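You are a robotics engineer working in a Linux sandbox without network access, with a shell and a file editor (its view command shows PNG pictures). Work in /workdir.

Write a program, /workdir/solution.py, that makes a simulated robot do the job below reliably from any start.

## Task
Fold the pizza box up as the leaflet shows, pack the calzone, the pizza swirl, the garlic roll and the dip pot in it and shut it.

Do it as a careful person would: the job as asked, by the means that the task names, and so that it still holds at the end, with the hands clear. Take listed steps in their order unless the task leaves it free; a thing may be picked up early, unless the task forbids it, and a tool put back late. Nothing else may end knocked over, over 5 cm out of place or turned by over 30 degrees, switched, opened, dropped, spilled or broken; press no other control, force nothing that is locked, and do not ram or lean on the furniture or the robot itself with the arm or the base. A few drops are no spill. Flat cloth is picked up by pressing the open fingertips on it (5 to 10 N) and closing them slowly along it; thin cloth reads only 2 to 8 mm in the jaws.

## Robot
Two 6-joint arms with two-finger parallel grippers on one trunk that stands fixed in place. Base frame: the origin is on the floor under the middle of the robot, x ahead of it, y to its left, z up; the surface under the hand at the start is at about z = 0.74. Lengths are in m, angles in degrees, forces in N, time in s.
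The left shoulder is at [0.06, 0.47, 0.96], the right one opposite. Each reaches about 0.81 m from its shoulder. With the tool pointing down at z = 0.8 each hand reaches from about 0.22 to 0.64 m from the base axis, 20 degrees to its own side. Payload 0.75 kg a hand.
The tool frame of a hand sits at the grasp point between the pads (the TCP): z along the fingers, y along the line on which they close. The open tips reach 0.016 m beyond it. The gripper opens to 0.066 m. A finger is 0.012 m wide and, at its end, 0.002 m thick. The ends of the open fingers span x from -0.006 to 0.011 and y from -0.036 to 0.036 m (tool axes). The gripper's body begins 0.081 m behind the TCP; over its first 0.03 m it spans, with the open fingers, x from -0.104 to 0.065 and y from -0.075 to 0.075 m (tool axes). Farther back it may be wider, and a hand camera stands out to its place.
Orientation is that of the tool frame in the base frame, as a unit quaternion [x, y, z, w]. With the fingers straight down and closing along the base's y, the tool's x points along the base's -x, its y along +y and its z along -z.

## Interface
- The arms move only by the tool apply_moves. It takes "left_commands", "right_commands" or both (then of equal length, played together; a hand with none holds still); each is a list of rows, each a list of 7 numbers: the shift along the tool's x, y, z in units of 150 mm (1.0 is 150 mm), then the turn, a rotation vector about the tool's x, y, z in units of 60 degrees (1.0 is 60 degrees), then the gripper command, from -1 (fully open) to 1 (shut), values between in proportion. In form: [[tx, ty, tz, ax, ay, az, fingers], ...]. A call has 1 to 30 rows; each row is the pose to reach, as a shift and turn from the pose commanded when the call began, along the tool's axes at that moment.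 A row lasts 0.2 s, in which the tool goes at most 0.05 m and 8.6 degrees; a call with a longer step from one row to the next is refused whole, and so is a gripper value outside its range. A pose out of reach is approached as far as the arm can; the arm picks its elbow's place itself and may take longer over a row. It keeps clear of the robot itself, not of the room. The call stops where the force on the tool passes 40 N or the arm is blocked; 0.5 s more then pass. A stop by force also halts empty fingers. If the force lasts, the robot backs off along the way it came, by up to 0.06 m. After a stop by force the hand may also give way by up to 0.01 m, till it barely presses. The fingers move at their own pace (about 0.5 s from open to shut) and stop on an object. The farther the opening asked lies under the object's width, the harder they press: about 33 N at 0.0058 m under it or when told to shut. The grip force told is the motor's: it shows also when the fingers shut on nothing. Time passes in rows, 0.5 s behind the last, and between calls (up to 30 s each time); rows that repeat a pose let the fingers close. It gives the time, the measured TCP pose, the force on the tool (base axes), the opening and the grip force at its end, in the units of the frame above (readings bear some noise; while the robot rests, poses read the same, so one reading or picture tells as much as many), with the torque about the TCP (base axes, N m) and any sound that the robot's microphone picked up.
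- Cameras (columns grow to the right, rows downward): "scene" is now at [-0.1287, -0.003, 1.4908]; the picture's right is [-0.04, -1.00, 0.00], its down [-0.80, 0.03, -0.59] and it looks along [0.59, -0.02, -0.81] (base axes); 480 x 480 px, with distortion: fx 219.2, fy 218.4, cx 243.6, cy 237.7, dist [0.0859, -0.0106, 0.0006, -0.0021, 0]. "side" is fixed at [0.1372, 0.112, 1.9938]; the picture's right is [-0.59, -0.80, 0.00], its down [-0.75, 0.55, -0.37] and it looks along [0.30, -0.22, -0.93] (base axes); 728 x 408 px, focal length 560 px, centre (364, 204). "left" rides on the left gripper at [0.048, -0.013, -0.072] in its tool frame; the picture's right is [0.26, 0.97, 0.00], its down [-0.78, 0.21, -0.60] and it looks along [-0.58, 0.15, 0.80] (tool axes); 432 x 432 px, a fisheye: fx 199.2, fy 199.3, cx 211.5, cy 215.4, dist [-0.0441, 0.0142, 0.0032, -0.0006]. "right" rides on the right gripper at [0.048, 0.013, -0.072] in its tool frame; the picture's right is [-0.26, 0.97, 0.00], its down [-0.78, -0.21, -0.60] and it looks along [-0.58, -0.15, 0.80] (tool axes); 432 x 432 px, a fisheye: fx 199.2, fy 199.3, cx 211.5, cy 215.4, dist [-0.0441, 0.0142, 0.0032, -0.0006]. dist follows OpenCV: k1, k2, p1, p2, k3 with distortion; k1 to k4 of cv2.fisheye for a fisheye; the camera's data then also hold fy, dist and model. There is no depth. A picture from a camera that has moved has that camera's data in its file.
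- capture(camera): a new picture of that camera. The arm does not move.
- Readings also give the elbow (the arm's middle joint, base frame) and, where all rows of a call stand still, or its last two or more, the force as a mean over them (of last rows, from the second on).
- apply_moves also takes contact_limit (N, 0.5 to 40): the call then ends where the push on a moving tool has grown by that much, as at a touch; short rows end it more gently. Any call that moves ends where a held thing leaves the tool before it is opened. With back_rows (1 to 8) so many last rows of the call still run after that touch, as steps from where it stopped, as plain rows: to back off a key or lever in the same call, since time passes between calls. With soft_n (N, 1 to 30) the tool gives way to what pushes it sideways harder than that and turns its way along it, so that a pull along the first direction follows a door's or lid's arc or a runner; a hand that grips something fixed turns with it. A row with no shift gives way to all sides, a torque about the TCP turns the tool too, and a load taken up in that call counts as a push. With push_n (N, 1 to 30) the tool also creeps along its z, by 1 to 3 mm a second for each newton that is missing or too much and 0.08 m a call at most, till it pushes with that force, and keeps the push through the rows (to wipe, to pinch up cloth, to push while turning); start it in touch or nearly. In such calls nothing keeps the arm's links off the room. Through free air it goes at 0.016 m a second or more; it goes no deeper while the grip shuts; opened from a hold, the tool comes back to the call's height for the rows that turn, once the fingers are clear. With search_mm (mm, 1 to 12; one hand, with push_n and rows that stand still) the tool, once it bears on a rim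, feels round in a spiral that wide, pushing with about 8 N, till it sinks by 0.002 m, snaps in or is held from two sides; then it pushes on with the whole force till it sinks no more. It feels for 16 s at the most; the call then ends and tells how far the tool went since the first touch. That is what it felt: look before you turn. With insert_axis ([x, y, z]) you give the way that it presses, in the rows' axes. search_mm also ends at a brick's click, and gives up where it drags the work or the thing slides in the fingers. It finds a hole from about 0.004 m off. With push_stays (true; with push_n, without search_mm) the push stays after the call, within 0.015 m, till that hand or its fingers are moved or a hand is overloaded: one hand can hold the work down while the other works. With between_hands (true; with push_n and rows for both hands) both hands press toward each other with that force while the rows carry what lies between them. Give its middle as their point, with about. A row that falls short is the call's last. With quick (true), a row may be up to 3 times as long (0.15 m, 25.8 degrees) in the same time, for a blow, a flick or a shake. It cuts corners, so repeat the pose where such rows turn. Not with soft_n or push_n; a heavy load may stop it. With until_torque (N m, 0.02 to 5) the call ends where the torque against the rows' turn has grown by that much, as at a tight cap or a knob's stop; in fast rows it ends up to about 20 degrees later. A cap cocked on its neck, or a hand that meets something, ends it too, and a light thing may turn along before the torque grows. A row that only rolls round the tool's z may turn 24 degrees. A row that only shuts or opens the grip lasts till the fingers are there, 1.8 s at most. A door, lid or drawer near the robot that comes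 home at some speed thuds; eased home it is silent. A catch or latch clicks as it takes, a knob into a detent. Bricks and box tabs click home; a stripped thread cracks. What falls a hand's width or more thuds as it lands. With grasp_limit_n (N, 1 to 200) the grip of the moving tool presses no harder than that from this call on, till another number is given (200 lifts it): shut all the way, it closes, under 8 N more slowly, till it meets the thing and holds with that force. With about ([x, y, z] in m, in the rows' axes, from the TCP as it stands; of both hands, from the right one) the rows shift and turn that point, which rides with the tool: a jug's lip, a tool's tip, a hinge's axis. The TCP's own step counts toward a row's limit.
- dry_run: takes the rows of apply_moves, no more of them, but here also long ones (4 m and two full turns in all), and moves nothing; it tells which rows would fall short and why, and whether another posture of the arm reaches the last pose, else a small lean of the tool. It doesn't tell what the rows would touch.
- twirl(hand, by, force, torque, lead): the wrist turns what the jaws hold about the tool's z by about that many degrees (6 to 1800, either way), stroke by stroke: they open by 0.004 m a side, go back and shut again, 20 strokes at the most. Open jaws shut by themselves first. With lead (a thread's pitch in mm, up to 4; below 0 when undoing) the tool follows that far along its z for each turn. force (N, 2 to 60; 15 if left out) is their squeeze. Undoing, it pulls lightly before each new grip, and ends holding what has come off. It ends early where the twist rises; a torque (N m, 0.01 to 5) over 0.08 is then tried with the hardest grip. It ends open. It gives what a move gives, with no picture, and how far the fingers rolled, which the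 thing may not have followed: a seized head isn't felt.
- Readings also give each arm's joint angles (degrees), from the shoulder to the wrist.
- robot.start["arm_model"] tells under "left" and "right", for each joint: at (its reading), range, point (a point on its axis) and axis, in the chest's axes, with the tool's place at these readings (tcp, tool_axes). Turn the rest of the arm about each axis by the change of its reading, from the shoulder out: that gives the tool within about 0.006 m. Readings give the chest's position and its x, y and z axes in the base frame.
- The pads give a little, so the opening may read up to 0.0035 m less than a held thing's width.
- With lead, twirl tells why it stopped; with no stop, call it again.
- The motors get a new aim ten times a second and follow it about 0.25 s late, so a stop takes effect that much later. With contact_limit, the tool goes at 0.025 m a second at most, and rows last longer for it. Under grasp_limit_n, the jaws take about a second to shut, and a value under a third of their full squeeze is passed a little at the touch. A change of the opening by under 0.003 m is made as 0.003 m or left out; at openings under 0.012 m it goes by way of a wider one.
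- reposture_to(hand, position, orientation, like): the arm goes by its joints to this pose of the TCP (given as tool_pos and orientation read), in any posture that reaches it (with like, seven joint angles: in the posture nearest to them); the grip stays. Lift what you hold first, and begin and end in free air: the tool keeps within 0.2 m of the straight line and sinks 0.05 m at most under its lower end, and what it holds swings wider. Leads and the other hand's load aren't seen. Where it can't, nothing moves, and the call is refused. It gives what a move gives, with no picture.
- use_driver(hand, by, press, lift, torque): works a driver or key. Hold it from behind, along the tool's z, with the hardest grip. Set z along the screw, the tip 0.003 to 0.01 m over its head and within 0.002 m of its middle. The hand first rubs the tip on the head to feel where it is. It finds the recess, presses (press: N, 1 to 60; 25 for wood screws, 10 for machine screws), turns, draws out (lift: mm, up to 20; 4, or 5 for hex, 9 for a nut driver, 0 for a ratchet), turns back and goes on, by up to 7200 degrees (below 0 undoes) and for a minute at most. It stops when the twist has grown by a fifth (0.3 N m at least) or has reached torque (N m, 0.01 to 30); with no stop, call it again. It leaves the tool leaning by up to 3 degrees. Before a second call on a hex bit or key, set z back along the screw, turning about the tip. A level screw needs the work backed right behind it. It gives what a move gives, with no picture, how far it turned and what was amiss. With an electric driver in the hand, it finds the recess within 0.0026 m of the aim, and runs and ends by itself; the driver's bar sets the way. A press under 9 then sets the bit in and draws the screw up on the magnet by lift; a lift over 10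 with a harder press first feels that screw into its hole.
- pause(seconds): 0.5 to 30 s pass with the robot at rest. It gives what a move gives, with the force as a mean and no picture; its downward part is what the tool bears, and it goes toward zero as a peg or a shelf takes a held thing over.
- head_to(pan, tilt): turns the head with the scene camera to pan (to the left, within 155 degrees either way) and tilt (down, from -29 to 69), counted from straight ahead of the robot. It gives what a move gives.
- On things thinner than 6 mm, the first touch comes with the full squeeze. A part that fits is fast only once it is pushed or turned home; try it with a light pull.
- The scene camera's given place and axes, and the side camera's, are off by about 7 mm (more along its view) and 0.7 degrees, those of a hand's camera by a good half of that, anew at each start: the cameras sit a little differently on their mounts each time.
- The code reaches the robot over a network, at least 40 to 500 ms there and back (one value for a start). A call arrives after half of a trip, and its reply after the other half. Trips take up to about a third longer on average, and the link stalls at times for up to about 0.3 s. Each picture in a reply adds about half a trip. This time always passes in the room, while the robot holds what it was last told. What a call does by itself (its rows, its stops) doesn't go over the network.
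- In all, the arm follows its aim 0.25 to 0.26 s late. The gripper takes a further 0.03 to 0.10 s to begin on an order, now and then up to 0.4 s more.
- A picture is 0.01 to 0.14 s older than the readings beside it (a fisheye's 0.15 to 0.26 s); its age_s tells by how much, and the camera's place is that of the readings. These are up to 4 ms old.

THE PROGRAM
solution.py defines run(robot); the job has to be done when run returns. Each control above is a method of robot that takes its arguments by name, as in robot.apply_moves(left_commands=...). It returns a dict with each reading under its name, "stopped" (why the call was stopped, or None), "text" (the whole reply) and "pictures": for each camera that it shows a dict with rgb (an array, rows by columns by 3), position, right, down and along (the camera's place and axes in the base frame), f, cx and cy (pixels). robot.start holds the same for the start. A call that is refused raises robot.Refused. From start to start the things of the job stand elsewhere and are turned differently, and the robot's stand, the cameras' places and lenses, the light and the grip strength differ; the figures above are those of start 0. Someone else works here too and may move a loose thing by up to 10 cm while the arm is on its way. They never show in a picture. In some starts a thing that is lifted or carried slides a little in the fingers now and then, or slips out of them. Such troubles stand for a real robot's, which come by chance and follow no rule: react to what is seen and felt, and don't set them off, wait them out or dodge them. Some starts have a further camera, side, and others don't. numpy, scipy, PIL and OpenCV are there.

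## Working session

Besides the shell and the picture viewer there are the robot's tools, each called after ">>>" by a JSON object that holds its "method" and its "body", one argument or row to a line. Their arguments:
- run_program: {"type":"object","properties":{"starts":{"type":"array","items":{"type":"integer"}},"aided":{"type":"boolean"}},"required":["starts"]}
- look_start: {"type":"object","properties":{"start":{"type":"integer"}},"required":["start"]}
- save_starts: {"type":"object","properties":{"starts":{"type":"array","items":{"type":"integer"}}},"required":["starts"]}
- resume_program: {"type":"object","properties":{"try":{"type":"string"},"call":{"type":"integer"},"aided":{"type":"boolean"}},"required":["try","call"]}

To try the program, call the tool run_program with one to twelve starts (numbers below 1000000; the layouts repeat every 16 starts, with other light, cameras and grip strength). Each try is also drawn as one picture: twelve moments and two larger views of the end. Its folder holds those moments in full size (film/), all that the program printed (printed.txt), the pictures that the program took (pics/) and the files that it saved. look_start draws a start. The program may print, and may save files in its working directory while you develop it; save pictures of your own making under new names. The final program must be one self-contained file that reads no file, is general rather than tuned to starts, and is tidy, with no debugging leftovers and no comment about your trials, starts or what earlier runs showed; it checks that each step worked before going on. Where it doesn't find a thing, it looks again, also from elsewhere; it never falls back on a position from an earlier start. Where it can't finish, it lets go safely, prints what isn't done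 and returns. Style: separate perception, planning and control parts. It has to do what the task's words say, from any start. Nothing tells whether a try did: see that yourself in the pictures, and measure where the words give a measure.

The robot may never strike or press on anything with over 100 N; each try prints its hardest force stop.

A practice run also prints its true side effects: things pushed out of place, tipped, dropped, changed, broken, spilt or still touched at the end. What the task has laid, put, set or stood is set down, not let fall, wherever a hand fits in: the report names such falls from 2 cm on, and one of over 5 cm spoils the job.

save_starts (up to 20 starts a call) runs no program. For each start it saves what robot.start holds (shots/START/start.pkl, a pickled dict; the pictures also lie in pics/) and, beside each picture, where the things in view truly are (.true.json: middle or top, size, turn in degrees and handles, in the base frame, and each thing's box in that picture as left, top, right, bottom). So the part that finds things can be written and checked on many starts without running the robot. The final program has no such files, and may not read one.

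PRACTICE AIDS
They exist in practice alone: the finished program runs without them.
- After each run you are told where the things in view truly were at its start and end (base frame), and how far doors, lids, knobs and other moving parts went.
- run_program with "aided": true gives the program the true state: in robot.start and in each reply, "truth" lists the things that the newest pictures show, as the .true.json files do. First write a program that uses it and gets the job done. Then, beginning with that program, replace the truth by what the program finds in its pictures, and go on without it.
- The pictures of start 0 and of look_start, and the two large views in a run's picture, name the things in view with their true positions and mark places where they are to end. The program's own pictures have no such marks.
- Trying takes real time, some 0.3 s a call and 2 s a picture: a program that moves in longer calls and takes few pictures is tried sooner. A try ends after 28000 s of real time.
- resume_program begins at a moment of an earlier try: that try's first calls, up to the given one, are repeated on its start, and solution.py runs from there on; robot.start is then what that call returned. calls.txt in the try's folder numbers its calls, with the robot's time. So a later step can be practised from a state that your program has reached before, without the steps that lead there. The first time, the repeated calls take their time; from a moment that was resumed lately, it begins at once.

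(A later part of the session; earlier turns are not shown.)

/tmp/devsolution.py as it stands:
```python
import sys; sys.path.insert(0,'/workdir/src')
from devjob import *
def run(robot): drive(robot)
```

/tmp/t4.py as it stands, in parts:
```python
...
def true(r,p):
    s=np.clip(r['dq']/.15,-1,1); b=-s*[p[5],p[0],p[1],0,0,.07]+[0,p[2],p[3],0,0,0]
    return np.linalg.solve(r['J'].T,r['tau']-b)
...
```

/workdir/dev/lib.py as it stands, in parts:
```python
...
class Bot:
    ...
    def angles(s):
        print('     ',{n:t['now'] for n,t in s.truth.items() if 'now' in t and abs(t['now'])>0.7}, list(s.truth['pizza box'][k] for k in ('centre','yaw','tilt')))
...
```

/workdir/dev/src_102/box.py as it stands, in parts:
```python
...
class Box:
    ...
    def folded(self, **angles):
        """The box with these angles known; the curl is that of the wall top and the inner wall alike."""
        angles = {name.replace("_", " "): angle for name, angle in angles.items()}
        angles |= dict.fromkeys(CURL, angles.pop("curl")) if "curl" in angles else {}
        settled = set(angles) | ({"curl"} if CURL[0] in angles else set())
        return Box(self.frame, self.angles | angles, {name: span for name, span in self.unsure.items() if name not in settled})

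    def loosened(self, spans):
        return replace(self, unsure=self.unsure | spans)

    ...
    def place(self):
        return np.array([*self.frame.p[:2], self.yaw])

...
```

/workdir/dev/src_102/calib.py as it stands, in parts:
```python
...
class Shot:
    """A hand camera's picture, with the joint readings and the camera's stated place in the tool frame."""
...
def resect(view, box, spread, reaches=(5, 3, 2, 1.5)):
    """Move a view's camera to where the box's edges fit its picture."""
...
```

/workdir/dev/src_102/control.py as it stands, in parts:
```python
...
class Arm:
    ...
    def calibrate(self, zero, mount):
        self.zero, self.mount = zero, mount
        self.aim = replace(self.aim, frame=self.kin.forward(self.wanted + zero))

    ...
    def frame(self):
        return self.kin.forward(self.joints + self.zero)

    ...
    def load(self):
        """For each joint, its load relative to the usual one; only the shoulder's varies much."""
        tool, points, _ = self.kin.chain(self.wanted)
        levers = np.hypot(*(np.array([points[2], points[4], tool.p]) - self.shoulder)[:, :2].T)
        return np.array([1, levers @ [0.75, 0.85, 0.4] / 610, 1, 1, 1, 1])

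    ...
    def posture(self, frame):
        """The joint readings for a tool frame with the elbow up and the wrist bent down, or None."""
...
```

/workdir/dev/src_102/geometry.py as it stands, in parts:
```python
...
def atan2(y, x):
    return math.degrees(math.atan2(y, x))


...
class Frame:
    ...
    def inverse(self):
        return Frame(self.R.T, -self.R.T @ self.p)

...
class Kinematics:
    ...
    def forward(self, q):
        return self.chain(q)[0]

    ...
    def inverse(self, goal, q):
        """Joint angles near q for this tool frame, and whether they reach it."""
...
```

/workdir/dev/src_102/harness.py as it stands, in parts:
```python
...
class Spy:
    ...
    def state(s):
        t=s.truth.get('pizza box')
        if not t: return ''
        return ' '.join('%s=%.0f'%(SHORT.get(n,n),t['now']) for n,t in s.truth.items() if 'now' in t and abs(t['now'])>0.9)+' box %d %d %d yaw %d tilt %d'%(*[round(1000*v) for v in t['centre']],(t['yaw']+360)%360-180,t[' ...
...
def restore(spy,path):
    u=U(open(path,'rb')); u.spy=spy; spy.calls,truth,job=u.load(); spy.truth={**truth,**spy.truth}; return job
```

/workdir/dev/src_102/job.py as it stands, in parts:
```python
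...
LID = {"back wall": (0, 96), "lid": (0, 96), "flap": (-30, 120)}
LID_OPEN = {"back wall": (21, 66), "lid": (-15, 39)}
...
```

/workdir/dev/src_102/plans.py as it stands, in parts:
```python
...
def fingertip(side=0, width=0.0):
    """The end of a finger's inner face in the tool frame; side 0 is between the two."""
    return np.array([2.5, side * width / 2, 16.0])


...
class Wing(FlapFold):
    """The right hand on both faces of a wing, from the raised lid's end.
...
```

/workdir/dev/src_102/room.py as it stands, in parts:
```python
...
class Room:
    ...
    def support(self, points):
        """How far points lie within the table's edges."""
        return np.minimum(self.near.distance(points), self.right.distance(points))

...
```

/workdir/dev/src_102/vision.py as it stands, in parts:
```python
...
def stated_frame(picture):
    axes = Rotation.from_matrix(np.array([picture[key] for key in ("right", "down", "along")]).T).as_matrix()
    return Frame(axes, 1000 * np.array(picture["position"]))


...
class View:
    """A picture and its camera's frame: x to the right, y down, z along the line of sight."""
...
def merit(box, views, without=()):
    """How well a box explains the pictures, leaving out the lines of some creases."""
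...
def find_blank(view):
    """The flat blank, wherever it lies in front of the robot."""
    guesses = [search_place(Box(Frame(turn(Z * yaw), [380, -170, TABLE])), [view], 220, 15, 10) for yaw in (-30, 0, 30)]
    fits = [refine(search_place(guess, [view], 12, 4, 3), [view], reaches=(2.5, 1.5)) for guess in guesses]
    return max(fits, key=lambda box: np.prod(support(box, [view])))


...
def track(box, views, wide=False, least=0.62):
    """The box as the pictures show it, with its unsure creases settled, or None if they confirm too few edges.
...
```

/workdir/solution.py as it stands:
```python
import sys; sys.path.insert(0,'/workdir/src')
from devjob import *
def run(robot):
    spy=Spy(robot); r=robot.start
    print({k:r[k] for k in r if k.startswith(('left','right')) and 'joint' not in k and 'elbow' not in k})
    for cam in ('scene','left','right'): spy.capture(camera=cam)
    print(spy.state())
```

```bash
cd /workdir; sed -n '812,835p;883,902p' runs/102_start169/calls.txt | awk '{printf "%s:%s:%s ", $1,$2,substr($4,1,4)}'; cp /tmp/devsolution.py solution.py; sed -i 's/drive(robot)/drive(robot,until=12)/' solution.py; cat solution.py
```

```text
812:1462.1:appl 813:1463.2:appl 814:1464.2:appl 815:1465.9:appl 816:1467.1:appl 817:1468.2:appl 818:1470.2:appl 819:1471.7:appl 820:1473.5:appl 821:1475.0:appl 822:1476.9:appl 823:1480.5:appl 824:1482.4:appl 825:1486.6:appl 826:1487.8:paus 827:1487.9:capt 828:1490.4:appl 829:1491.9:appl 830:1493.0:appl 831:1494.0:appl 832:1495.9:appl 833:1498.6:appl 834:1499.8:paus 835:1499.9:capt 883:1585.3:capt 884:1588.0:appl 885:1589.1:appl 886:1590.2:appl 887:1591.8:appl 888:1592.9:appl 889:1594.0:appl 890:1596.0:appl 891:1598.4:appl 892:1604.5:appl 893:1635.1:paus 894:1639.2:appl 895:1641.1:appl 896:1642.6:appl 897:1644.0:appl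 898:1645.2:paus 899:1645.3:capt 900:1651.5:appl 901:1652.7:paus 902:1652.8:capt import sys; sys.path.insert(0,'/workdir/src')
from devjob import *
def run(robot): drive(robot,until=12)
```

>>> {"method": "run_program", "body": {
  "starts": [169],
  "aided": true
}}

```text
start 169: the program ran to its end; ended at 1422 s after 748 calls; force stops 0; side effects: none; picture: runs/104_start169/film.png
truly, at the start (base frame, m): pizza box middle [0.403, -0.21, 0.741], turned 172.0 degrees; calzone middle [0.349, 0.12, 0.762], turned -84.0 degrees; pizza box inside top [0.403, -0.211, 0.743], turned 172.0 degrees; pizza swirl middle [0.429, 0.12, 0.76], turned -50.0 degrees; garlic roll middle [0.509, 0.121, 0.762], turned -90.0 degrees; dip pot middle [0.587, 0.122, 0.762], turned -80.0 degrees; pizza box right front ear middle [0.307, -0.072, 0.741], turned to -0.0 degrees (shut 90.0, open 0.0); pizza box right side middle [0.289, -0.193, 0.741], turned to 0.0 degrees (shut 90.0, open 0.0); pizza box front wall middle [0.421, -0.09, 0.741], turned to -0.0 degrees (shut 90.0, open 0.0); pizza box wall top middle [0.425, -0.063, 0.741], turned to -0.0 degrees (shut 90.0, open 0.0); pizza box inner wall middle [0.429, -0.036, 0.741], turned to 0.0 degrees (shut 90.0, open 0.0); pizza box right back ear middle [0.272, -0.312, 0.741], turned to 0.0 degrees (shut 90.0, open 0.0); pizza box back wall middle [0.386, -0.329, 0.741], turned to -0.0 degrees (shut 90.0, open 0.0); pizza box left front ear middle [0.535, -0.105, 0.741], turned to -0.0 degrees (shut 90.0, open 0.0); pizza box left side middle [0.518, -0.226, 0.741], turned to 0.0 degrees (shut 90.0, open 0.0); pizza box left back ear middle [0.5, -0.345, 0.741], turned to 0.0 degrees (shut 90.0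, open 0.0)
truly, at the end (base frame, m): pizza box middle [0.351, -0.163, 0.741], turned -170.0 degrees; calzone middle [0.349, 0.12, 0.762], turned -84.0 degrees; pizza box inside top [0.351, -0.165, 0.743], turned -170.0 degrees; pizza swirl middle [0.429, 0.12, 0.76], turned -50.0 degrees; garlic roll middle [0.509, 0.121, 0.762], turned -90.0 degrees; dip pot middle [0.587, 0.122, 0.762], turned -80.0 degrees; pizza box wall top middle [0.335, -0.071, 0.79], turned to 80.8 degrees (shut 90.0, open 0.0); pizza box right side middle [0.261, -0.179, 0.766], turned to 89.8 degrees (shut 90.0, open 0.0); pizza box inner wall middle [0.336, -0.075, 0.767], turned to 98.2 degrees (shut 90.0, open 0.0); pizza box right front ear middle [0.274, -0.082, 0.766], turned to 89.6 degrees (shut 90.0, open 0.0); pizza box front wall middle [0.334, -0.068, 0.766], turned to 89.5 degrees (shut 90.0, open 0.0); pizza box left front ear middle [0.396, -0.06, 0.766], turned to 89.6 degrees (shut 90.0, open 0.0); pizza box right back ear middle [0.304, -0.266, 0.766], turned to 90.0 degrees (shut 90.0, open 0.0); pizza box left side middle [0.441, -0.147, 0.766], turned to 89.8 degrees (shut 90.0, open 0.0); pizza box lid flap middle [0.392, -0.396, 0.933], turned to 71.0 degrees (shut 90.0, open 0.0); pizza box back wall middle [0.371, -0.276, 0.757], turned to 41.0 degrees (shut 90.0, open 0.0)
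truly, parts that move: pizza box right front ear turns from 90 (shut) to 0 (open) degrees: -0 at the start, -66.5 to 162.5 on the way, 89.6 at the end; pizza box right side turns from 90 (shut) to 0 (open) degrees: 0 at the start, 0 to 158.6 on the way, 89.8 at the end; pizza box front wall turns from 90 (shut) to 0 (open) degrees: -0 at the start, -3 to 90.6 on the way, 89.5 at the end; pizza box wall top turns from 90 (shut) to 0 (open) degrees: -0 at the start, -0.1 to 98.2 on the way, 80.8 at the end; pizza box inner wall turns from 90 (shut) to 0 (open) degrees: 0 at the start, 0 to 109.6 on the way, 98.2 at the end; pizza box right back ear turns from 90 (shut) to 0 (open) degrees: 0 at the start, -67 to 164.3 on the way, 90 at the end; pizza box back wall turns from 90 (shut) to 0 (open) degrees: -0 at the start, -0.8 to 41.7 on the way, 41 at the end; pizza box left front ear turns from 90 (shut) to 0 (open) degrees: -0 at the start, -33.4 to 161.6 on the way, 89.6 at the end
748 t1422 END pack the calzone  | nFE=90 nS=90 FW=90 WT=81 IW=98 nBE=90 BW=41 fFE=90 fS=90 fBE=85 LID=10 FL=71 nW=88 fW=87 box 351 -163 741 yaw 10 tilt 0
wall 736
```

```bash
cd /workdir; sed -n '/done lock/,$p' runs/104_start169/detail.txt | cut -c1-210 | tail -32
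```

```text
549 t1008 done lock the front wall
553 t1016 look 1 at [ 368. -114.    9.] moved [0.5 2.2 0.4] err [-2.4  0.6  0. ] 
580 t1055 lever from 553 FL 0>48>23 d 4 -4 -1
586 t1068 look 2 at [ 372. -118.    8.] moved [ 6.4 -4.6 -1. ] err [-2.6  1.3  0.7] FL 23(+1) 
589 t1071 look 1 at [ 372. -118.    8.] moved [ 2.6 -1.3 -0.7] err [-3.   1.3  0.5] 
608 t1099 lever from 589 FL 23>81>40 d 1 3 0
614 t1112 look 2 at [ 373. -115.    8.] moved [ 4.   1.7 -0.5] err [-2.3  0.3  0.6] FL 40(+5) 
617 t1115 look 1 at [ 373. -115.    8.] moved [ 2.3 -0.3 -0.6] err [-2.8  0.6  0.5] 
637 t1142 lever from 617 FL 40>134>72 d 1 0 1
643 t1155 look 2 at [ 374. -115.    9.] moved [ 3.8 -0.6  0.5] err [-1.8  0.2 -0.1] FL 72(+8) 
643 t1155 station LidLift [ 372.2 -114.8    8.9] -> [ 347. -160.   10.]
646 t1162 look 1 at [ 374.  -115.     8.8] moved [ 1.8 -0.2 -0.2] err [-1.6  1.5  0.2] 
663 t1191 look 1 at [ 351.  -164.    10.4] moved [ 4.  -4.   0.4] err [-6.1  0.9  0.6] 
671 t1201 look 1 at [ 350.  -163.    10.3] moved [ 5.1  0.1 -0.7] err [-2.7 -0.8  0.1] 
692 t1246 look 2 at [ 351.  -163.     9.8] moved [ 3.7  0.8 -0.7] err [-3.  -0.1 -0.1] BW 42(-3) LID 14(+4) FL -3(+3) 
692 t1246 nFE=90 nS=90 FW=90 WT=81 IW=98 nBE=90 BW=42 fFE=90 fS=90 fBE=85 LID=14 FL=-3 box 351 -163 741 yaw 10 tilt 0
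692 t1246 done raise the lid
695 t1252 look 1 at [ 351.  -163.     9.8] moved [3.  0.1 0.1] err [-1.3  1.4 -0.8] 
709 t1307 look 1 at [ 348.  -164.     9.1] moved [-1.7 -2.4  0.1] err [-0.5 -0.8  0.2] BW 42(+0) LID 10(-1) fW 87(+0) 
709 t1307 nFE=90 nS=90 FW=90 WT=81 IW=98 nBE=90 BW=42 fFE=90 fS=90 fBE=85 LID=10 FL=-8 fW=87 box 348 -164 741 yaw 9 tilt 0
709 t1307 done turn in the far wing
712 t1315 look 1 at [ 348.  -164.     9.1] moved [ 0.5  0.8 -0.2] err [-2.3 -0.9  0.6] 
727 t1371 look 1 at [ 350.  -164.     9.4] moved [ 4.3  0.9 -0.3] err [-2.3 -0.5  0.9] BW 40(+1) LID 6(-0) nW 88(-3) 
727 t1371 nFE=90 nS=90 FW=90 WT=81 IW=98 nBE=90 BW=40 fFE=90 fS=90 fBE=85 LID=6 FL=6 nW=88 fW=87 box 350 -164 741 yaw 9 tilt 0
727 t1371 done turn in the near wing
730 t1378 look 1 at [ 350.  -164.     9.4] moved [ 2.3  0.5 -0.9] err [-2.2  1.3  0.5] 
746 t1417 look 1 at [ 351.  -163.    10.1] moved [ 3.2 -0.3  0.2] err [-2.2 -1.1  0.4] BW 41(+5) LID 10(-7) FL 71(+7) 
748 t1422 nFE=90 nS=90 FW=90 WT=81 IW=98 nBE=90 BW=41 fFE=90 fS=90 fBE=85 LID=10 FL=71 nW=88 fW=87 box 351 -163 741 yaw 10 tilt 0
748 t1422 done turn in the flap
```

```bash
cd /workdir; cat > solution.py <<'E'
import sys; sys.path.insert(0,'/workdir/src')
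from devjob import *
def run(robot):
    spy=Spy(robot); r=robot.start
    print({k:r[k] for k in r if k.startswith(('left_tool','right_tool','right_grip','right_ft','left_ft'))})
    for cam in ('scene','left','right'): spy.capture(camera=cam)
    print(spy.state())
E
cat runs/102_start169/pics/871_right.json | head -c 600
```

```text
{"position": [0.4545, -0.4744, 1.0109], "right": [0.2061, 0.795, 0.5705], "down": [0.8224, -0.4567, 0.3393], "along": [0.5302, 0.3992, -0.748], "f": 199.2, "cx": 211.5, "cy": 215.4, "fy": 199.3, "dist": [-0.0441, 0.0142, 0.0032, -0.0006], "model": "fisheye", "age_s": 0.251}
```

>>> {"method": "resume_program", "body": {
  "try": "102_start169",
  "call": 818,
  "aided": true
}}

```text
start 169: the program ran to its end; ended at 1471 s after 3 calls; force stops 0; side effects: pizza box is still touched; pizza box roll is still touched; picture: runs/105_start169/film.png
truly, at the start (base frame, m): pizza box middle [0.403, -0.21, 0.741], turned 172.0 degrees; calzone middle [0.349, 0.12, 0.762], turned -84.0 degrees; pizza box inside top [0.403, -0.211, 0.743], turned 172.0 degrees; pizza swirl middle [0.429, 0.12, 0.76], turned -50.0 degrees; garlic roll middle [0.509, 0.121, 0.762], turned -90.0 degrees; dip pot middle [0.587, 0.122, 0.762], turned -80.0 degrees; pizza box right front ear middle [0.307, -0.072, 0.741], turned to -0.0 degrees (shut 90.0, open 0.0); pizza box right side middle [0.289, -0.193, 0.741], turned to 0.0 degrees (shut 90.0, open 0.0); pizza box front wall middle [0.421, -0.09, 0.741], turned to -0.0 degrees (shut 90.0, open 0.0); pizza box wall top middle [0.425, -0.063, 0.741], turned to -0.0 degrees (shut 90.0, open 0.0); pizza box inner wall middle [0.429, -0.036, 0.741], turned to 0.0 degrees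 (shut 90.0, open 0.0); pizza box right back ear middle [0.272, -0.312, 0.741], turned to 0.0 degrees (shut 90.0, open 0.0); pizza box back wall middle [0.386, -0.329, 0.741], turned to -0.0 degrees (shut 90.0, open 0.0); pizza box left front ear middle [0.535, -0.105, 0.741], turned to -0.0 degrees (shut 90.0, open 0.0); pizza box left side middle [0.518, -0.226, 0.741], turned to 0.0 degrees (shut 90.0, open 0.0); pizza box left back ear middle [0.5, -0.345, 0.741], turned to 0.0 degrees (shut 90.0, open 0.0)
truly, at the end (base frame, m): pizza box middle [0.352, -0.131, 0.741], turned -173.0 degrees; calzone middle [0.349, 0.12, 0.762], turned -84.0 degrees; pizza box inside top [0.353, -0.133, 0.743], turned -173.0 degrees; pizza swirl middle [0.429, 0.12, 0.76], turned -50.0 degrees; garlic roll middle [0.509, 0.121, 0.762], turned -90.0 degrees; dip pot middle [0.587, 0.122, 0.762], turned -80.0 degrees; pizza box right side middle [0.262, -0.142, 0.766], turned to 90.0 degrees (shut 90.0, open 0.0); pizza box right front ear middle [0.28, -0.046, 0.766], turned to 89.6 degrees (shut 90.0, open 0.0); pizza box inner wall middle [0.342, -0.042, 0.767], turned to 97.6 degrees (shut 90.0, open 0.0); pizza box front wall middle [0.341, -0.035, 0.766], turned to 89.5 degrees (shut 90.0, open 0.0); pizza box wall top middle [0.342, -0.039, 0.79], turned to 81.4 degrees (shut 90.0, open 0.0); pizza box left lid wing middle [0.482, -0.328, 0.823], turned to 1.2 degrees (shut 90.0, open 0.0); pizza box left front ear middle [0.404, -0.031, 0.766], turned to 89.6 degrees (shut 90.0, open 0.0); pizza box lid flap middle [0.386, -0.417, 0.898], turned to 1.4 degrees (shut 90.0, open 0.0); pizza box right back ear middle [0.299, -0.232, 0.765], turned to 89.5 degrees (shut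 90.0, open 0.0); pizza box left side middle [0.444, -0.121, 0.766], turned to 89.3 degrees (shut 90.0, open 0.0)
truly, parts that move: pizza box right front ear turns from 90 (shut) to 0 (open) degrees: -0 at the start, -0 to 89.6 on the way, 89.6 at the end; pizza box right side turns from 90 (shut) to 0 (open) degrees: 0 at the start, 0 to 90 on the way, 90 at the end; pizza box front wall turns from 90 (shut) to 0 (open) degrees: -0 at the start, -0 to 89.5 on the way, 89.5 at the end; pizza box wall top turns from 90 (shut) to 0 (open) degrees: -0 at the start, -0 to 81.4 on the way, 81.4 at the end; pizza box inner wall turns from 90 (shut) to 0 (open) degrees: 0 at the start, 0 to 98.1 on the way, 97.6 at the end; pizza box right back ear turns from 90 (shut) to 0 (open) degrees: 0 at the start, 0 to 89.5 on the way, 89.5 at the end; pizza box back wall turns from 90 (shut) to 0 (open) degrees: -0 at the start, -0 to 31.3 on the way, 31.3 at the end; pizza box left front ear turns from 90 (shut) to 0 (open) degrees: -0 at the start, -0 to 89.6 on the way, 89.6 at the end
{'left_tool_pos': [0.3096, -0.1086, 0.7565], 'left_ft_force': [0.4, 1.2, 8.5], 'right_tool_pos': [0.4978, -0.3839, 0.8884], 'right_ft_force': [-4.9, -0.5, 1.4], 'right_grip_width': 0.0}
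nS=90 nFE=90 IW=98 FW=90 WT=81 fW=1 fFE=90 FL=1 nBE=90 fS=89 box 352 -131 741 yaw 7 tilt 0
```

```bash
cd /workdir; sed -n '/^class Edges/,$p' src/vision.py; cat src/harness.py | sed -n '/def restore/,$p'
```

```text
class Edges:
    """The edges of a box's known panels that a camera can see.

    Their normals point to the side that should be darker: off a flat panel, into a raised one.
    `either` is the weight of the opposite contrast.
    """

    PANEL, POINT, OUT, CREASE = outline_samples()

    def __init__(self, box, view, without=()):
        frames, names = box.placements(), box.known()
        known = np.isin(list(PANELS), names)
        creases = [name for name in names[1:] if box.angles[name] > SHARP and name not in without]
        chosen = known[self.PANEL] & np.isin(self.CREASE, [""] + creases)
        self.panel, self.flat, out, cut = self.PANEL[chosen], self.POINT[chosen], self.OUT[chosen], self.CREASE[chosen] == ""
        eyes = np.array([frame.inverse()(view.frame.p) for frame in frames.values()])
        raised = np.array([frame.R[2, 2] < 0.9 for frame in frames.values()])[self.panel]
        inner = eyes[self.panel, 2] > CARD / 2
        rim = raised & (cut | ~inner) & (((eyes[self.panel] - self.flat) * out).sum(1) > 0)
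        self.flat[:, 2] = CARD * (inner != rim)
        self.flat[inner & ~cut] -= CARD / 2 * out[inner & ~cut]
        self.either = 0.7 * (raised | ~cut)
        darker = np.where(rim[:, None], np.outer(2 * inner - 1, Z), out * (1 - 2 * raised[:, None]))
        points = self.points(box)
        pixels = view.project(points)
        along, inward = (view.project(self.points(box, way)) - pixels for way in (np.cross(out, Z), darker))
        self.scale = np.linalg.norm(along, axis=1)
        normals = along[:, ::-1] * [1, -1] / (self.scale[:, None] + 1e-9)
        self.normals = normals * np.where((normals * inward).sum(1, keepdims=True) < 0, -1, 1)
        seen = self.scale > 0.08
        for number in np.flatnonzero(known):
            frame, outline = frames[list(PANELS)[number]], list(PANELS.values())[number].outline
            start, ends = eyes[number] - Z * CARD / 2, (points - frame.p) @ frame.R - Z * CARD / 2
            behind = np.flatnonzero((start[2] * ends[:, 2] < 0) & (self.panel != number))
            share = start[2] / (start[2] - ends[behind, 2:])
            seen[behind] &= ~inside(outline, start + share * (ends[behind] - start))
        self.keep(seen)

    def keep(self, chosen):
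        for key in ("panel", "flat", "either", "normals", "scale"):
            setattr(self, key, getattr(self, key)[chosen])
        return self

    def points(self, box, offset=0.0):
        return placed(box, self.panel, self.flat + offset)

    def evidence(self, view, pixels, blur, spin=0.0):
        """How far the picture speaks for or against each edge at these pixels (one row per guess)."""
        along, across = view.darkening(pixels, self.normals @ turn(Z * spin)[:2, :2], blur)
        strength = np.maximum(np.maximum(along, -self.either * along) - across, 0)
        return strength / (strength + 0.03) - DOUBT * view.at(view.usable, pixels)

    def shares(self, pixels):
        """Edges that fall on the same line of the picture share its evidence."""
        i, j = cKDTree(pixels).query_pairs(7, output_type="ndarray").T
        apart, normals = pixels[j] - pixels[i], self.normals[i]
        across, along = (apart * normals).sum(1), apart[:, 0] * normals[:, 1] - apart[:, 1] * normals[:, 0]
        same = ((np.abs(across) < 2) & (np.abs(along) < SPACING / 2 * self.scale[i])
                & (np.abs((normals * self.normals[j]).sum(1)) > 0.9))
        return 1 / (1 + np.bincount(np.r_[i[same], j[same]], minlength=len(pixels)))

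    def match(self, view, pixels, reach):
        """Where each edge is found within `reach` pixels, and whether it is found at all."""
        offsets = np.arange(-reach - 0.5, reach + 0.6, 0.5)
        rows = pixels[None] + offsets[:, None, None] * self.normals
        along, across = view.darkening(rows, self.normals, 0.8)
        strength = np.maximum(along, -self.either * along)
        peaks = (strength[1:-1] >= strength[:-2]) & (strength[1:-1] > strength[2:]) & (strength > across)[1:-1]
        merit = peaks * np.minimum(strength[1:-1], 0.08) * np.exp(-(offsets[1:-1, None] / reach) ** 2)
        best, column = 1 + merit.argmax(0), np.arange(len(pixels))
        before, peak, after = (strength[best + i, column] for i in (-1, 0, 1))
        shift = offsets[best] + 0.25 * (before - after) / np.minimum(before - 2 * peak + after, -1e-9)
        found = (merit.max(0) > 0) & (peak > 0.012)
        return pixels + np.where(found, shift, 0)[:, None] * self.normals, found


def solve(residuals, start, spread, rounds=4, centre=None, softness=0.6):
    """Robust Gauss-Newton on pixel residuals, with a prior of the given spread about `centre`."""
    values, spread = np.array(start, float), np.asarray(spread, float)
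    centre = np.array(start if centre is None else centre, float)
    for _ in range(rounds):
        errors = residuals(values)
        J = np.stack([(residuals(values + step) - errors) * 1e3 for step in np.diag(spread) * 1e-3], 1)
        change = np.zeros(len(values))
        for _ in range(6):
            weights = 1 / (1 + ((errors + J @ change) / softness) ** 2)
            change = -np.linalg.solve(J.T @ (J * weights[:, None]) + np.eye(len(values)),
                                      J.T @ (weights * errors) + (values - centre) / spread)
        values = values + change * spread
    return values


def likely_places(box, views, reach, spin, step, count):
    """The box moved to where its edges fit best, within `reach` millimetres and `spin` degrees; the best first."""
    grid = np.arange(-reach, reach + step / 2, step)
    shifts = np.stack(np.meshgrid(grid, grid, [0]), -1).reshape(-1, 1, 3)
    turns = np.linspace(-spin, spin, 1 + 2 * math.ceil(spin / step * 2.5))
    scores, pivot = np.zeros((len(turns), len(shifts))), None
    for view in views:
        edges = Edges(box, view)
        if len(edges.panel):
            edges.keep(slice(None, None, 1 + len(edges.panel) // 300))
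            points, blur = edges.points(box), max(1.0, round(0.7 * step * np.median(edges.scale)))
            pivot = np.average(points, 0, edges.scale ** 2) if pivot is None else pivot
            for i, angle in enumerate(turns):
                pixels = view.project(Frame.about(pivot, Z * angle)(points) + shifts)
                scores[i] += edges.evidence(view, pixels, blur, angle).sum(1)
    if pivot is None:
        return [box]
    cube = scores.reshape(len(turns), len(grid), -1)
    peaks = np.flatnonzero(cube == maximum_filter(cube, 3))
    return [replace(box, frame=(Frame.about(pivot, Z * turns[i]) @ box.frame).shifted(shifts[j, 0]))
            for i, j in zip(*np.unravel_index(peaks[np.argsort(-scores.flat[peaks])[:count]], scores.shape))]


def search_place(box, views, reach, spin, step):
    return likely_places(box, views, reach, spin, step, 1)[0]


def merit(box, views, without=()):
    """How well a box explains the pictures, leaving out the lines of some creases."""
    total = 0.0
    for view in views:
        edges = Edges(box, view, without)
        if len(edges.panel):
            pixels = view.project(edges.points(box))
            total += edges.evidence(view, pixels[None], 1.0)[0] @ edges.shares(pixels)
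    return total


def refine(box, views, creases=(), reaches=(3, 2, 1.5)):
    """The box with its place and the named creases fitted to the edges nearby."""
    def changed(values):
        guess = box.folded(**{name: box.angle(name) + value for name, value in zip(creases, values[3:])})
        return replace(guess, frame=box.frame @ Frame(turn(Z * values[2]), [*values[:2], 0]))

    def residuals(values):
        guess = changed(values)
        return np.concatenate([((view.project(edges.points(guess)) - found) * edges.normals).sum(1)
                               for view, edges, found in matches])

    values = np.zeros(3 + len(creases))
    for reach in reaches:
        matches = [(view, *matched(changed(values), view, reach)) for view in views]
        values = solve(residuals, values, [10, 10, 3] + [2] * len(creases), 2, 0 * values, reach / 3)
    return changed(values)


def matched(box, view, reach):
    """The box's edges that are found in a view, and the pixels where they are."""
    edges = Edges(box, view)
    if not len(edges.panel):
        return edges, np.zeros((0, 2))
    pixels, found = edges.match(view, view.project(edges.points(box)), reach)
    return edges.keep(found), pixels[found]


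def support(box, views):
    """How many points of the box's edges are in sight, and the share of them that the pictures confirm."""
    hits = [np.zeros(0, bool)]
    for view in views:
        edges = Edges(box, view)
        if len(edges.panel):
            pixels = view.project(edges.points(box))
            hits.append(edges.match(view, pixels, 1.5)[1][view.at(view.usable, pixels[None])[0] > 0.99])
    hits = np.concatenate(hits)
    return len(hits), hits.sum() / max(len(hits), 1)


def find_blank(view):
    """The flat blank, wherever it lies in front of the robot."""
    guesses = [search_place(Box(Frame(turn(Z * yaw), [380, -170, TABLE])), [view], 220, 15, 10) for yaw in (-30, 0, 30)]
    fits = [refine(search_place(guess, [view], 12, 4, 3), [view], reaches=(2.5, 1.5)) for guess in guesses]
    return max(fits, key=lambda box: np.prod(support(box, [view])))


def likely_folds(box, views, name, without):
    """The box with one unsure crease at each angle that fits better than its neighbours, and how well."""
    guesses = [box.folded(**{name: angle}) for angle in np.arange(box.unsure[name][0], box.unsure[name][1] + 1, 3)]
    merits = [merit(guess, views, without) - 0.03 * abs(guess.angle(name) - box.angle(name)) for guess in guesses]
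    return [(value, guess) for value, top, guess in zip(merits, maximum_filter(merits, 3), guesses) if value == top]


def locate(box, views, wide):
    """The box at the place where its known panels fit best."""
    places = [box] + likely_places(box, views, *((120, 24, 8) if wide else (32, 6, 4)), 4)
    places = [refine(search_place(place, views, 6, 2, 1.5), views) for place in places]
    return max(places, key=lambda place: merit(place, views) - 0.1 * norm(place.place - box.place))


def track(box, views, wide=False, least=0.62):
    """The box as the pictures show it, with its unsure creases settled, or None if they confirm too few edges.

    An unsure lid may hide the known panels, so the box is then also sought in the shape that it is believed to have.
    """
    believed = [locate(replace(box, unsure={}), views, wide)] if "lid" in box.unsure else []
    guesses = [locate(box, views, wide)] + [box.at(guess.place) for guess in believed]
    without = [part for name, span in box.unsure.items() if span[0] <= SHARP for part in (CURL if name == "curl" else [name])]
    for name in sorted(box.unsure, key=lambda name: list(PANELS).index(CURL[0] if name == "curl" else name)):
        folds = [fold for guess in guesses for fold in likely_folds(guess, views, name, without)]
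        guesses = [guess for _, guess in sorted(folds, key=lambda fold: -fold[0])[:4]]
    fits = [refine(guess, views, list(box.unsure), (2, 1.5)) for guess in guesses + believed]
    best = max(fits, key=lambda fit: merit(fit, views, without))
    count, share = support(best, views)
    return best if count > 50 and share > least else None
def restore(spy,path):
    u=U(open(path,'rb')); u.spy=spy; spy.calls,truth,job=u.load(); spy.truth={**truth,**spy.truth}; return job
```

```bash
cd /workdir; cat > /tmp/t169.py <<'E'
import sys,pickle,json; sys.path.insert(0,'/workdir/src')
from devjob import *
from PIL import Image, ImageDraw
class S: pass
s=S(); s.truth={}
job,k=restore(s,'/workdir/runs/104_start169/ck_9.pkl')
def pic(n):
    p=json.load(open(f'/workdir/runs/102_start169/pics/{n}.json')); p['rgb']=np.array(Image.open(f'/workdir/runs/102_start169/pics/{n}.png').convert('RGB')); return p
def view(n):
    p=pic(n)
    if 'scene' in n: return View(p,job.eye)
    a=job.right if 'right' in n else job.left
    tool=stated_frame(p)@a.seat.inverse(); q=a.kin.inverse(tool,a.posture(tool))[0]
    return View(p,Shot(p,a.kin,q,a.seat).frame(a.zero,a.mount))
def show(b): return f"{b.place.round(1)} BW {b.angles['back wall']:.0f} LID {b.angles['lid']:.0f} FL {b.angles['flap']:.0f} fW {b.angles['far wing']:.0f}"
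if __name__=='__main__':
    prior=job.box.at([350,-133,8]).folded(back_wall=42,lid=14,flap=-5).loosened(LID_OPEN|{'flap':(-26,19)})
    V=[view('867_right'),view('868_scene')]
    b=track(prior,V); print(show(b),support(b,V))
    for n in ('871_right','895_right','920_right','944_right'):
        v=[view(n)]; c=track(b,v); print(n,show(c) if c else None,support(c,v) if c else '')
        c=track(b.loosened(LID_OPEN),v); print('   loose',show(c) if c else None,support(c,v) if c else '')
    print(job.right.zero,job.left.zero)
E
python /tmp/t169.py
```

```text
[ 350.  -131.     6.8] BW 32 LID 19 FL 8 fW 5 (834, np.float64(0.9124700239808153))
871_right [ 351.6 -132.9    7. ] BW 32 LID 19 FL 8 fW 5 (323, np.float64(0.9040247678018576))
   loose [ 351.6 -132.5    6.9] BW 32 LID 20 FL 8 fW 5 (324, np.float64(0.904320987654321))
895_right None 
   loose [ 350.3 -131.4    7.3] BW 20 LID 24 FL 8 fW 5 (337, np.float64(0.8427299703264095))
920_right None 
   loose [ 348.9 -126.9    7.6] BW 38 LID 2 FL 8 fW 5 (392, np.float64(0.8545918367346939))
944_right None 
   loose [ 348.  -125.3    7.6] BW 31 LID 2 FL 8 fW 5 (377, np.float64(0.8647214854111406))
[-0.4 -0.6  0.9  1.8 -0.7 -4.3] [-0.5  0.   0.   0.8  0.7  1.1]
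```

```bash
cd /workdir; python dev/log.py 104_start169 693 703 BW,LID,fW | cut -c1-100; cat > /tmp/t2.py <<'E'
exec(open('/tmp/t169.py').read().split("if __name__")[0])
a=job.right
for n in ('871_right','895_right','920_right','944_right'):
    p=pic(n); tool=stated_frame(p)@a.seat.inverse(); q=a.kin.inverse(tool,a.posture(tool))[0]; true=a.kin.forward(q+a.zero)
    tip=true(fingertip()+Z*80); print(n,'hover->tip',tip.round(),'elev',round(np.degrees(np.arcsin(-true.R[2,2])),1),'head',round(atan2(true.R[1,2],true.R[0,2])),'corr',(true.p-tool.p).round())
b=job.box.at([350,-131,6.8]).folded(back_wall=32,lid=19,far_wing=0)
print(Wing(b,0,'far wing').aim(0,46).frame(fingertip()).round())
E
python /tmp/t2.py
```

```text
693 r8 505,-412,228 F2,0,4 w66/0 c-1,-1,-4 BW=42 LID=14 box=351,-163,741,y10,t0 
694 pause0.5 
696 r3 500,-388,197 F1,1,4 w46/0 c-1,-3,-1 
697 r2 500,-386,201 F7,0,-2 w46/0 c0,-4,10 
698 r2 499,-386,201 F1,0,-4 w46/0 c2,-5,10 
699 r5 497,-365,164 F2,-1,4 w46/0 c-2,0,-3 
700 r2 496,-361,163 F-3,-0,3 w46/0 c-2,-1,-3 
701 r6 496,-361,162 F0,-1,3 w2/33 c-1,-1,-1 fW=4 
702 r25 437,-333,186 F11,4,-3 w3/33 c-4,3,3 LID=10 fW=145 box=350,-165,742,y9,t1 
703 pause30 LID=9 fW=146 box=349,-164,743,y9,t1 
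871_right hover->tip [ 493. -377.  871.] elev 52.0 head 94 corr [1. 2. 3.]
895_right hover->tip [ 496. -388.  854.] elev 38.5 head 94 corr [2. 1. 4.]
920_right hover->tip [ 494. -385.  856.] elev 42.3 head 93 corr [2. 1. 4.]
944_right hover->tip [ 491. -392.  842.] elev 35.3 head 94 corr [2. 0. 4.]
[ 488. -344.  879.]
```

```bash
cd /workdir; cat > /tmp/t3.py <<'E'
exec(open('/tmp/t169.py').read().split("if __name__")[0])
import glob,os
names=sorted(os.path.basename(f)[:-4] for f in glob.glob('/workdir/runs/102_start169/pics/*.png')); names.sort(key=lambda n:int(n.split('_')[0]))
sc=[n for n in names if 'scene' in n]; print(names[:26])
sc=[n for n in sc if int(n.split('_')[0])>0]
i0,i1=names.index(sc[0]),names.index(sc[1])
p=pic(sc[0]); box=find_blank(View(p,stated_frame(p)))
shots=[]
for a in job.arms:
    a.zero=np.zeros(6); L=[]
    for n in names[i0:i1]:
        if a.name in n:
            p=pic(n); tool=stated_frame(p)@a.seat.inverse(); L.append(Shot(p,a.kin,a.kin.inverse(tool,a.posture(tool))[0],a.seat))
    shots.append(L)
fits,blank,ag=calibrate(shots,box); print(ag,[f[0] for f in fits])
for a,f in zip(job.arms,fits): a.zero,a.mount=f
p=pic(sc[1]); v=View(p,stated_frame(p)); v.frame=blank.frame@box.frame.inverse()@v.frame; resect(v,blank,[10]*3+[.7]*3); job.eye=v.frame
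pickle.dump((fits,job.eye),open('/tmp/cal169.pkl','wb'))
b=job.box.at([350,-135,8]).folded(back_wall=0,lid=0,flap=70)
for n in ('838_left','847_right'):
    b=track(b,[view(n)]); print(n,show(b),support(b,[view(n)]))
V=[view('867_right'),view('868_scene')]
for d in ([0,0,0],[0,-4,0],[3,0,2],[-3,3,-2]):
    prior=b.at(b.place+d).folded(back_wall=42,lid=14,flap=-5).loosened(LID_OPEN|{'flap':(-26,19)})
    c=track(prior,V); print(show(c),support(c,V),merit(c,V))
E
python /tmp/t3.py 2>&1 | cut -c1-400
```

```text
['000_left', '000_right', '000_scene', '000_side', '005_scene', '010_left', '014_left', '017_left', '021_left', '025_left', '028_left', '032_left', '035_left', '039_left', '043_left', '049_right', '052_right', '056_right', '060_right', '063_right', '067_right', '071_right', '074_right', '078_right', '081_right', '084_scene']
1.0 [array([-0.5,  0. ,  0. ,  0.8,  0.7,  1.1]), array([-0.4, -0.5,  0.8,  1.8, -0.7, -4.3])]
838_left [ 338.3 -130.6   10.2] BW 0 LID 0 FL 70 fW 5 (392, np.float64(0.798469387755102))
847_right [ 339.4 -129.8    9.8] BW 0 LID 0 FL 70 fW 5 (227, np.float64(0.920704845814978))
[ 350.  -130.9    6.8] BW 32 LID 19 FL 8 fW 5 (833, np.float64(0.9123649459783914)) 283.4477956277211
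[ 350.  -130.8    6.8] BW 32 LID 19 FL 8 fW 5 (833, np.float64(0.9123649459783914)) 283.24306122303494
[ 350.  -130.9    6.8] BW 32 LID 19 FL 8 fW 5 (833, np.float64(0.9123649459783914)) 283.23242393777184
[ 350.  -130.8    6.8] BW 32 LID 19 FL 8 fW 5 (833, np.float64(0.9123649459783914)) 283.2161137373516
```

```bash
cd /workdir; cp dev/solution_102.py solution.py; wc solution.py; ls runs | tail -20; diff -rq src dev/src_102
```

```text
  2559  14260 121651 solution.py
098_start152
098_start153
098_start154
098_start156
099_start149
100_start149
101_start145
102_start160
102_start161
102_start162
102_start163
102_start164
102_start165
102_start166
102_start167
102_start168
102_start169
103_start169
104_start169
105_start169
Files src/__pycache__/control.cpython-313.pyc and dev/src_102/__pycache__/control.cpython-313.pyc differ
Files src/__pycache__/food.cpython-313.pyc and dev/src_102/__pycache__/food.cpython-313.pyc differ
Files src/__pycache__/geometry.cpython-313.pyc and dev/src_102/__pycache__/geometry.cpython-313.pyc differ
Files src/__pycache__/job.cpython-313.pyc and dev/src_102/__pycache__/job.cpython-313.pyc differ
Files src/__pycache__/plans.cpython-313.pyc and dev/src_102/__pycache__/plans.cpython-313.pyc differ
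Files src/__pycache__/room.cpython-313.pyc and dev/src_102/__pycache__/room.cpython-313.pyc differ
```

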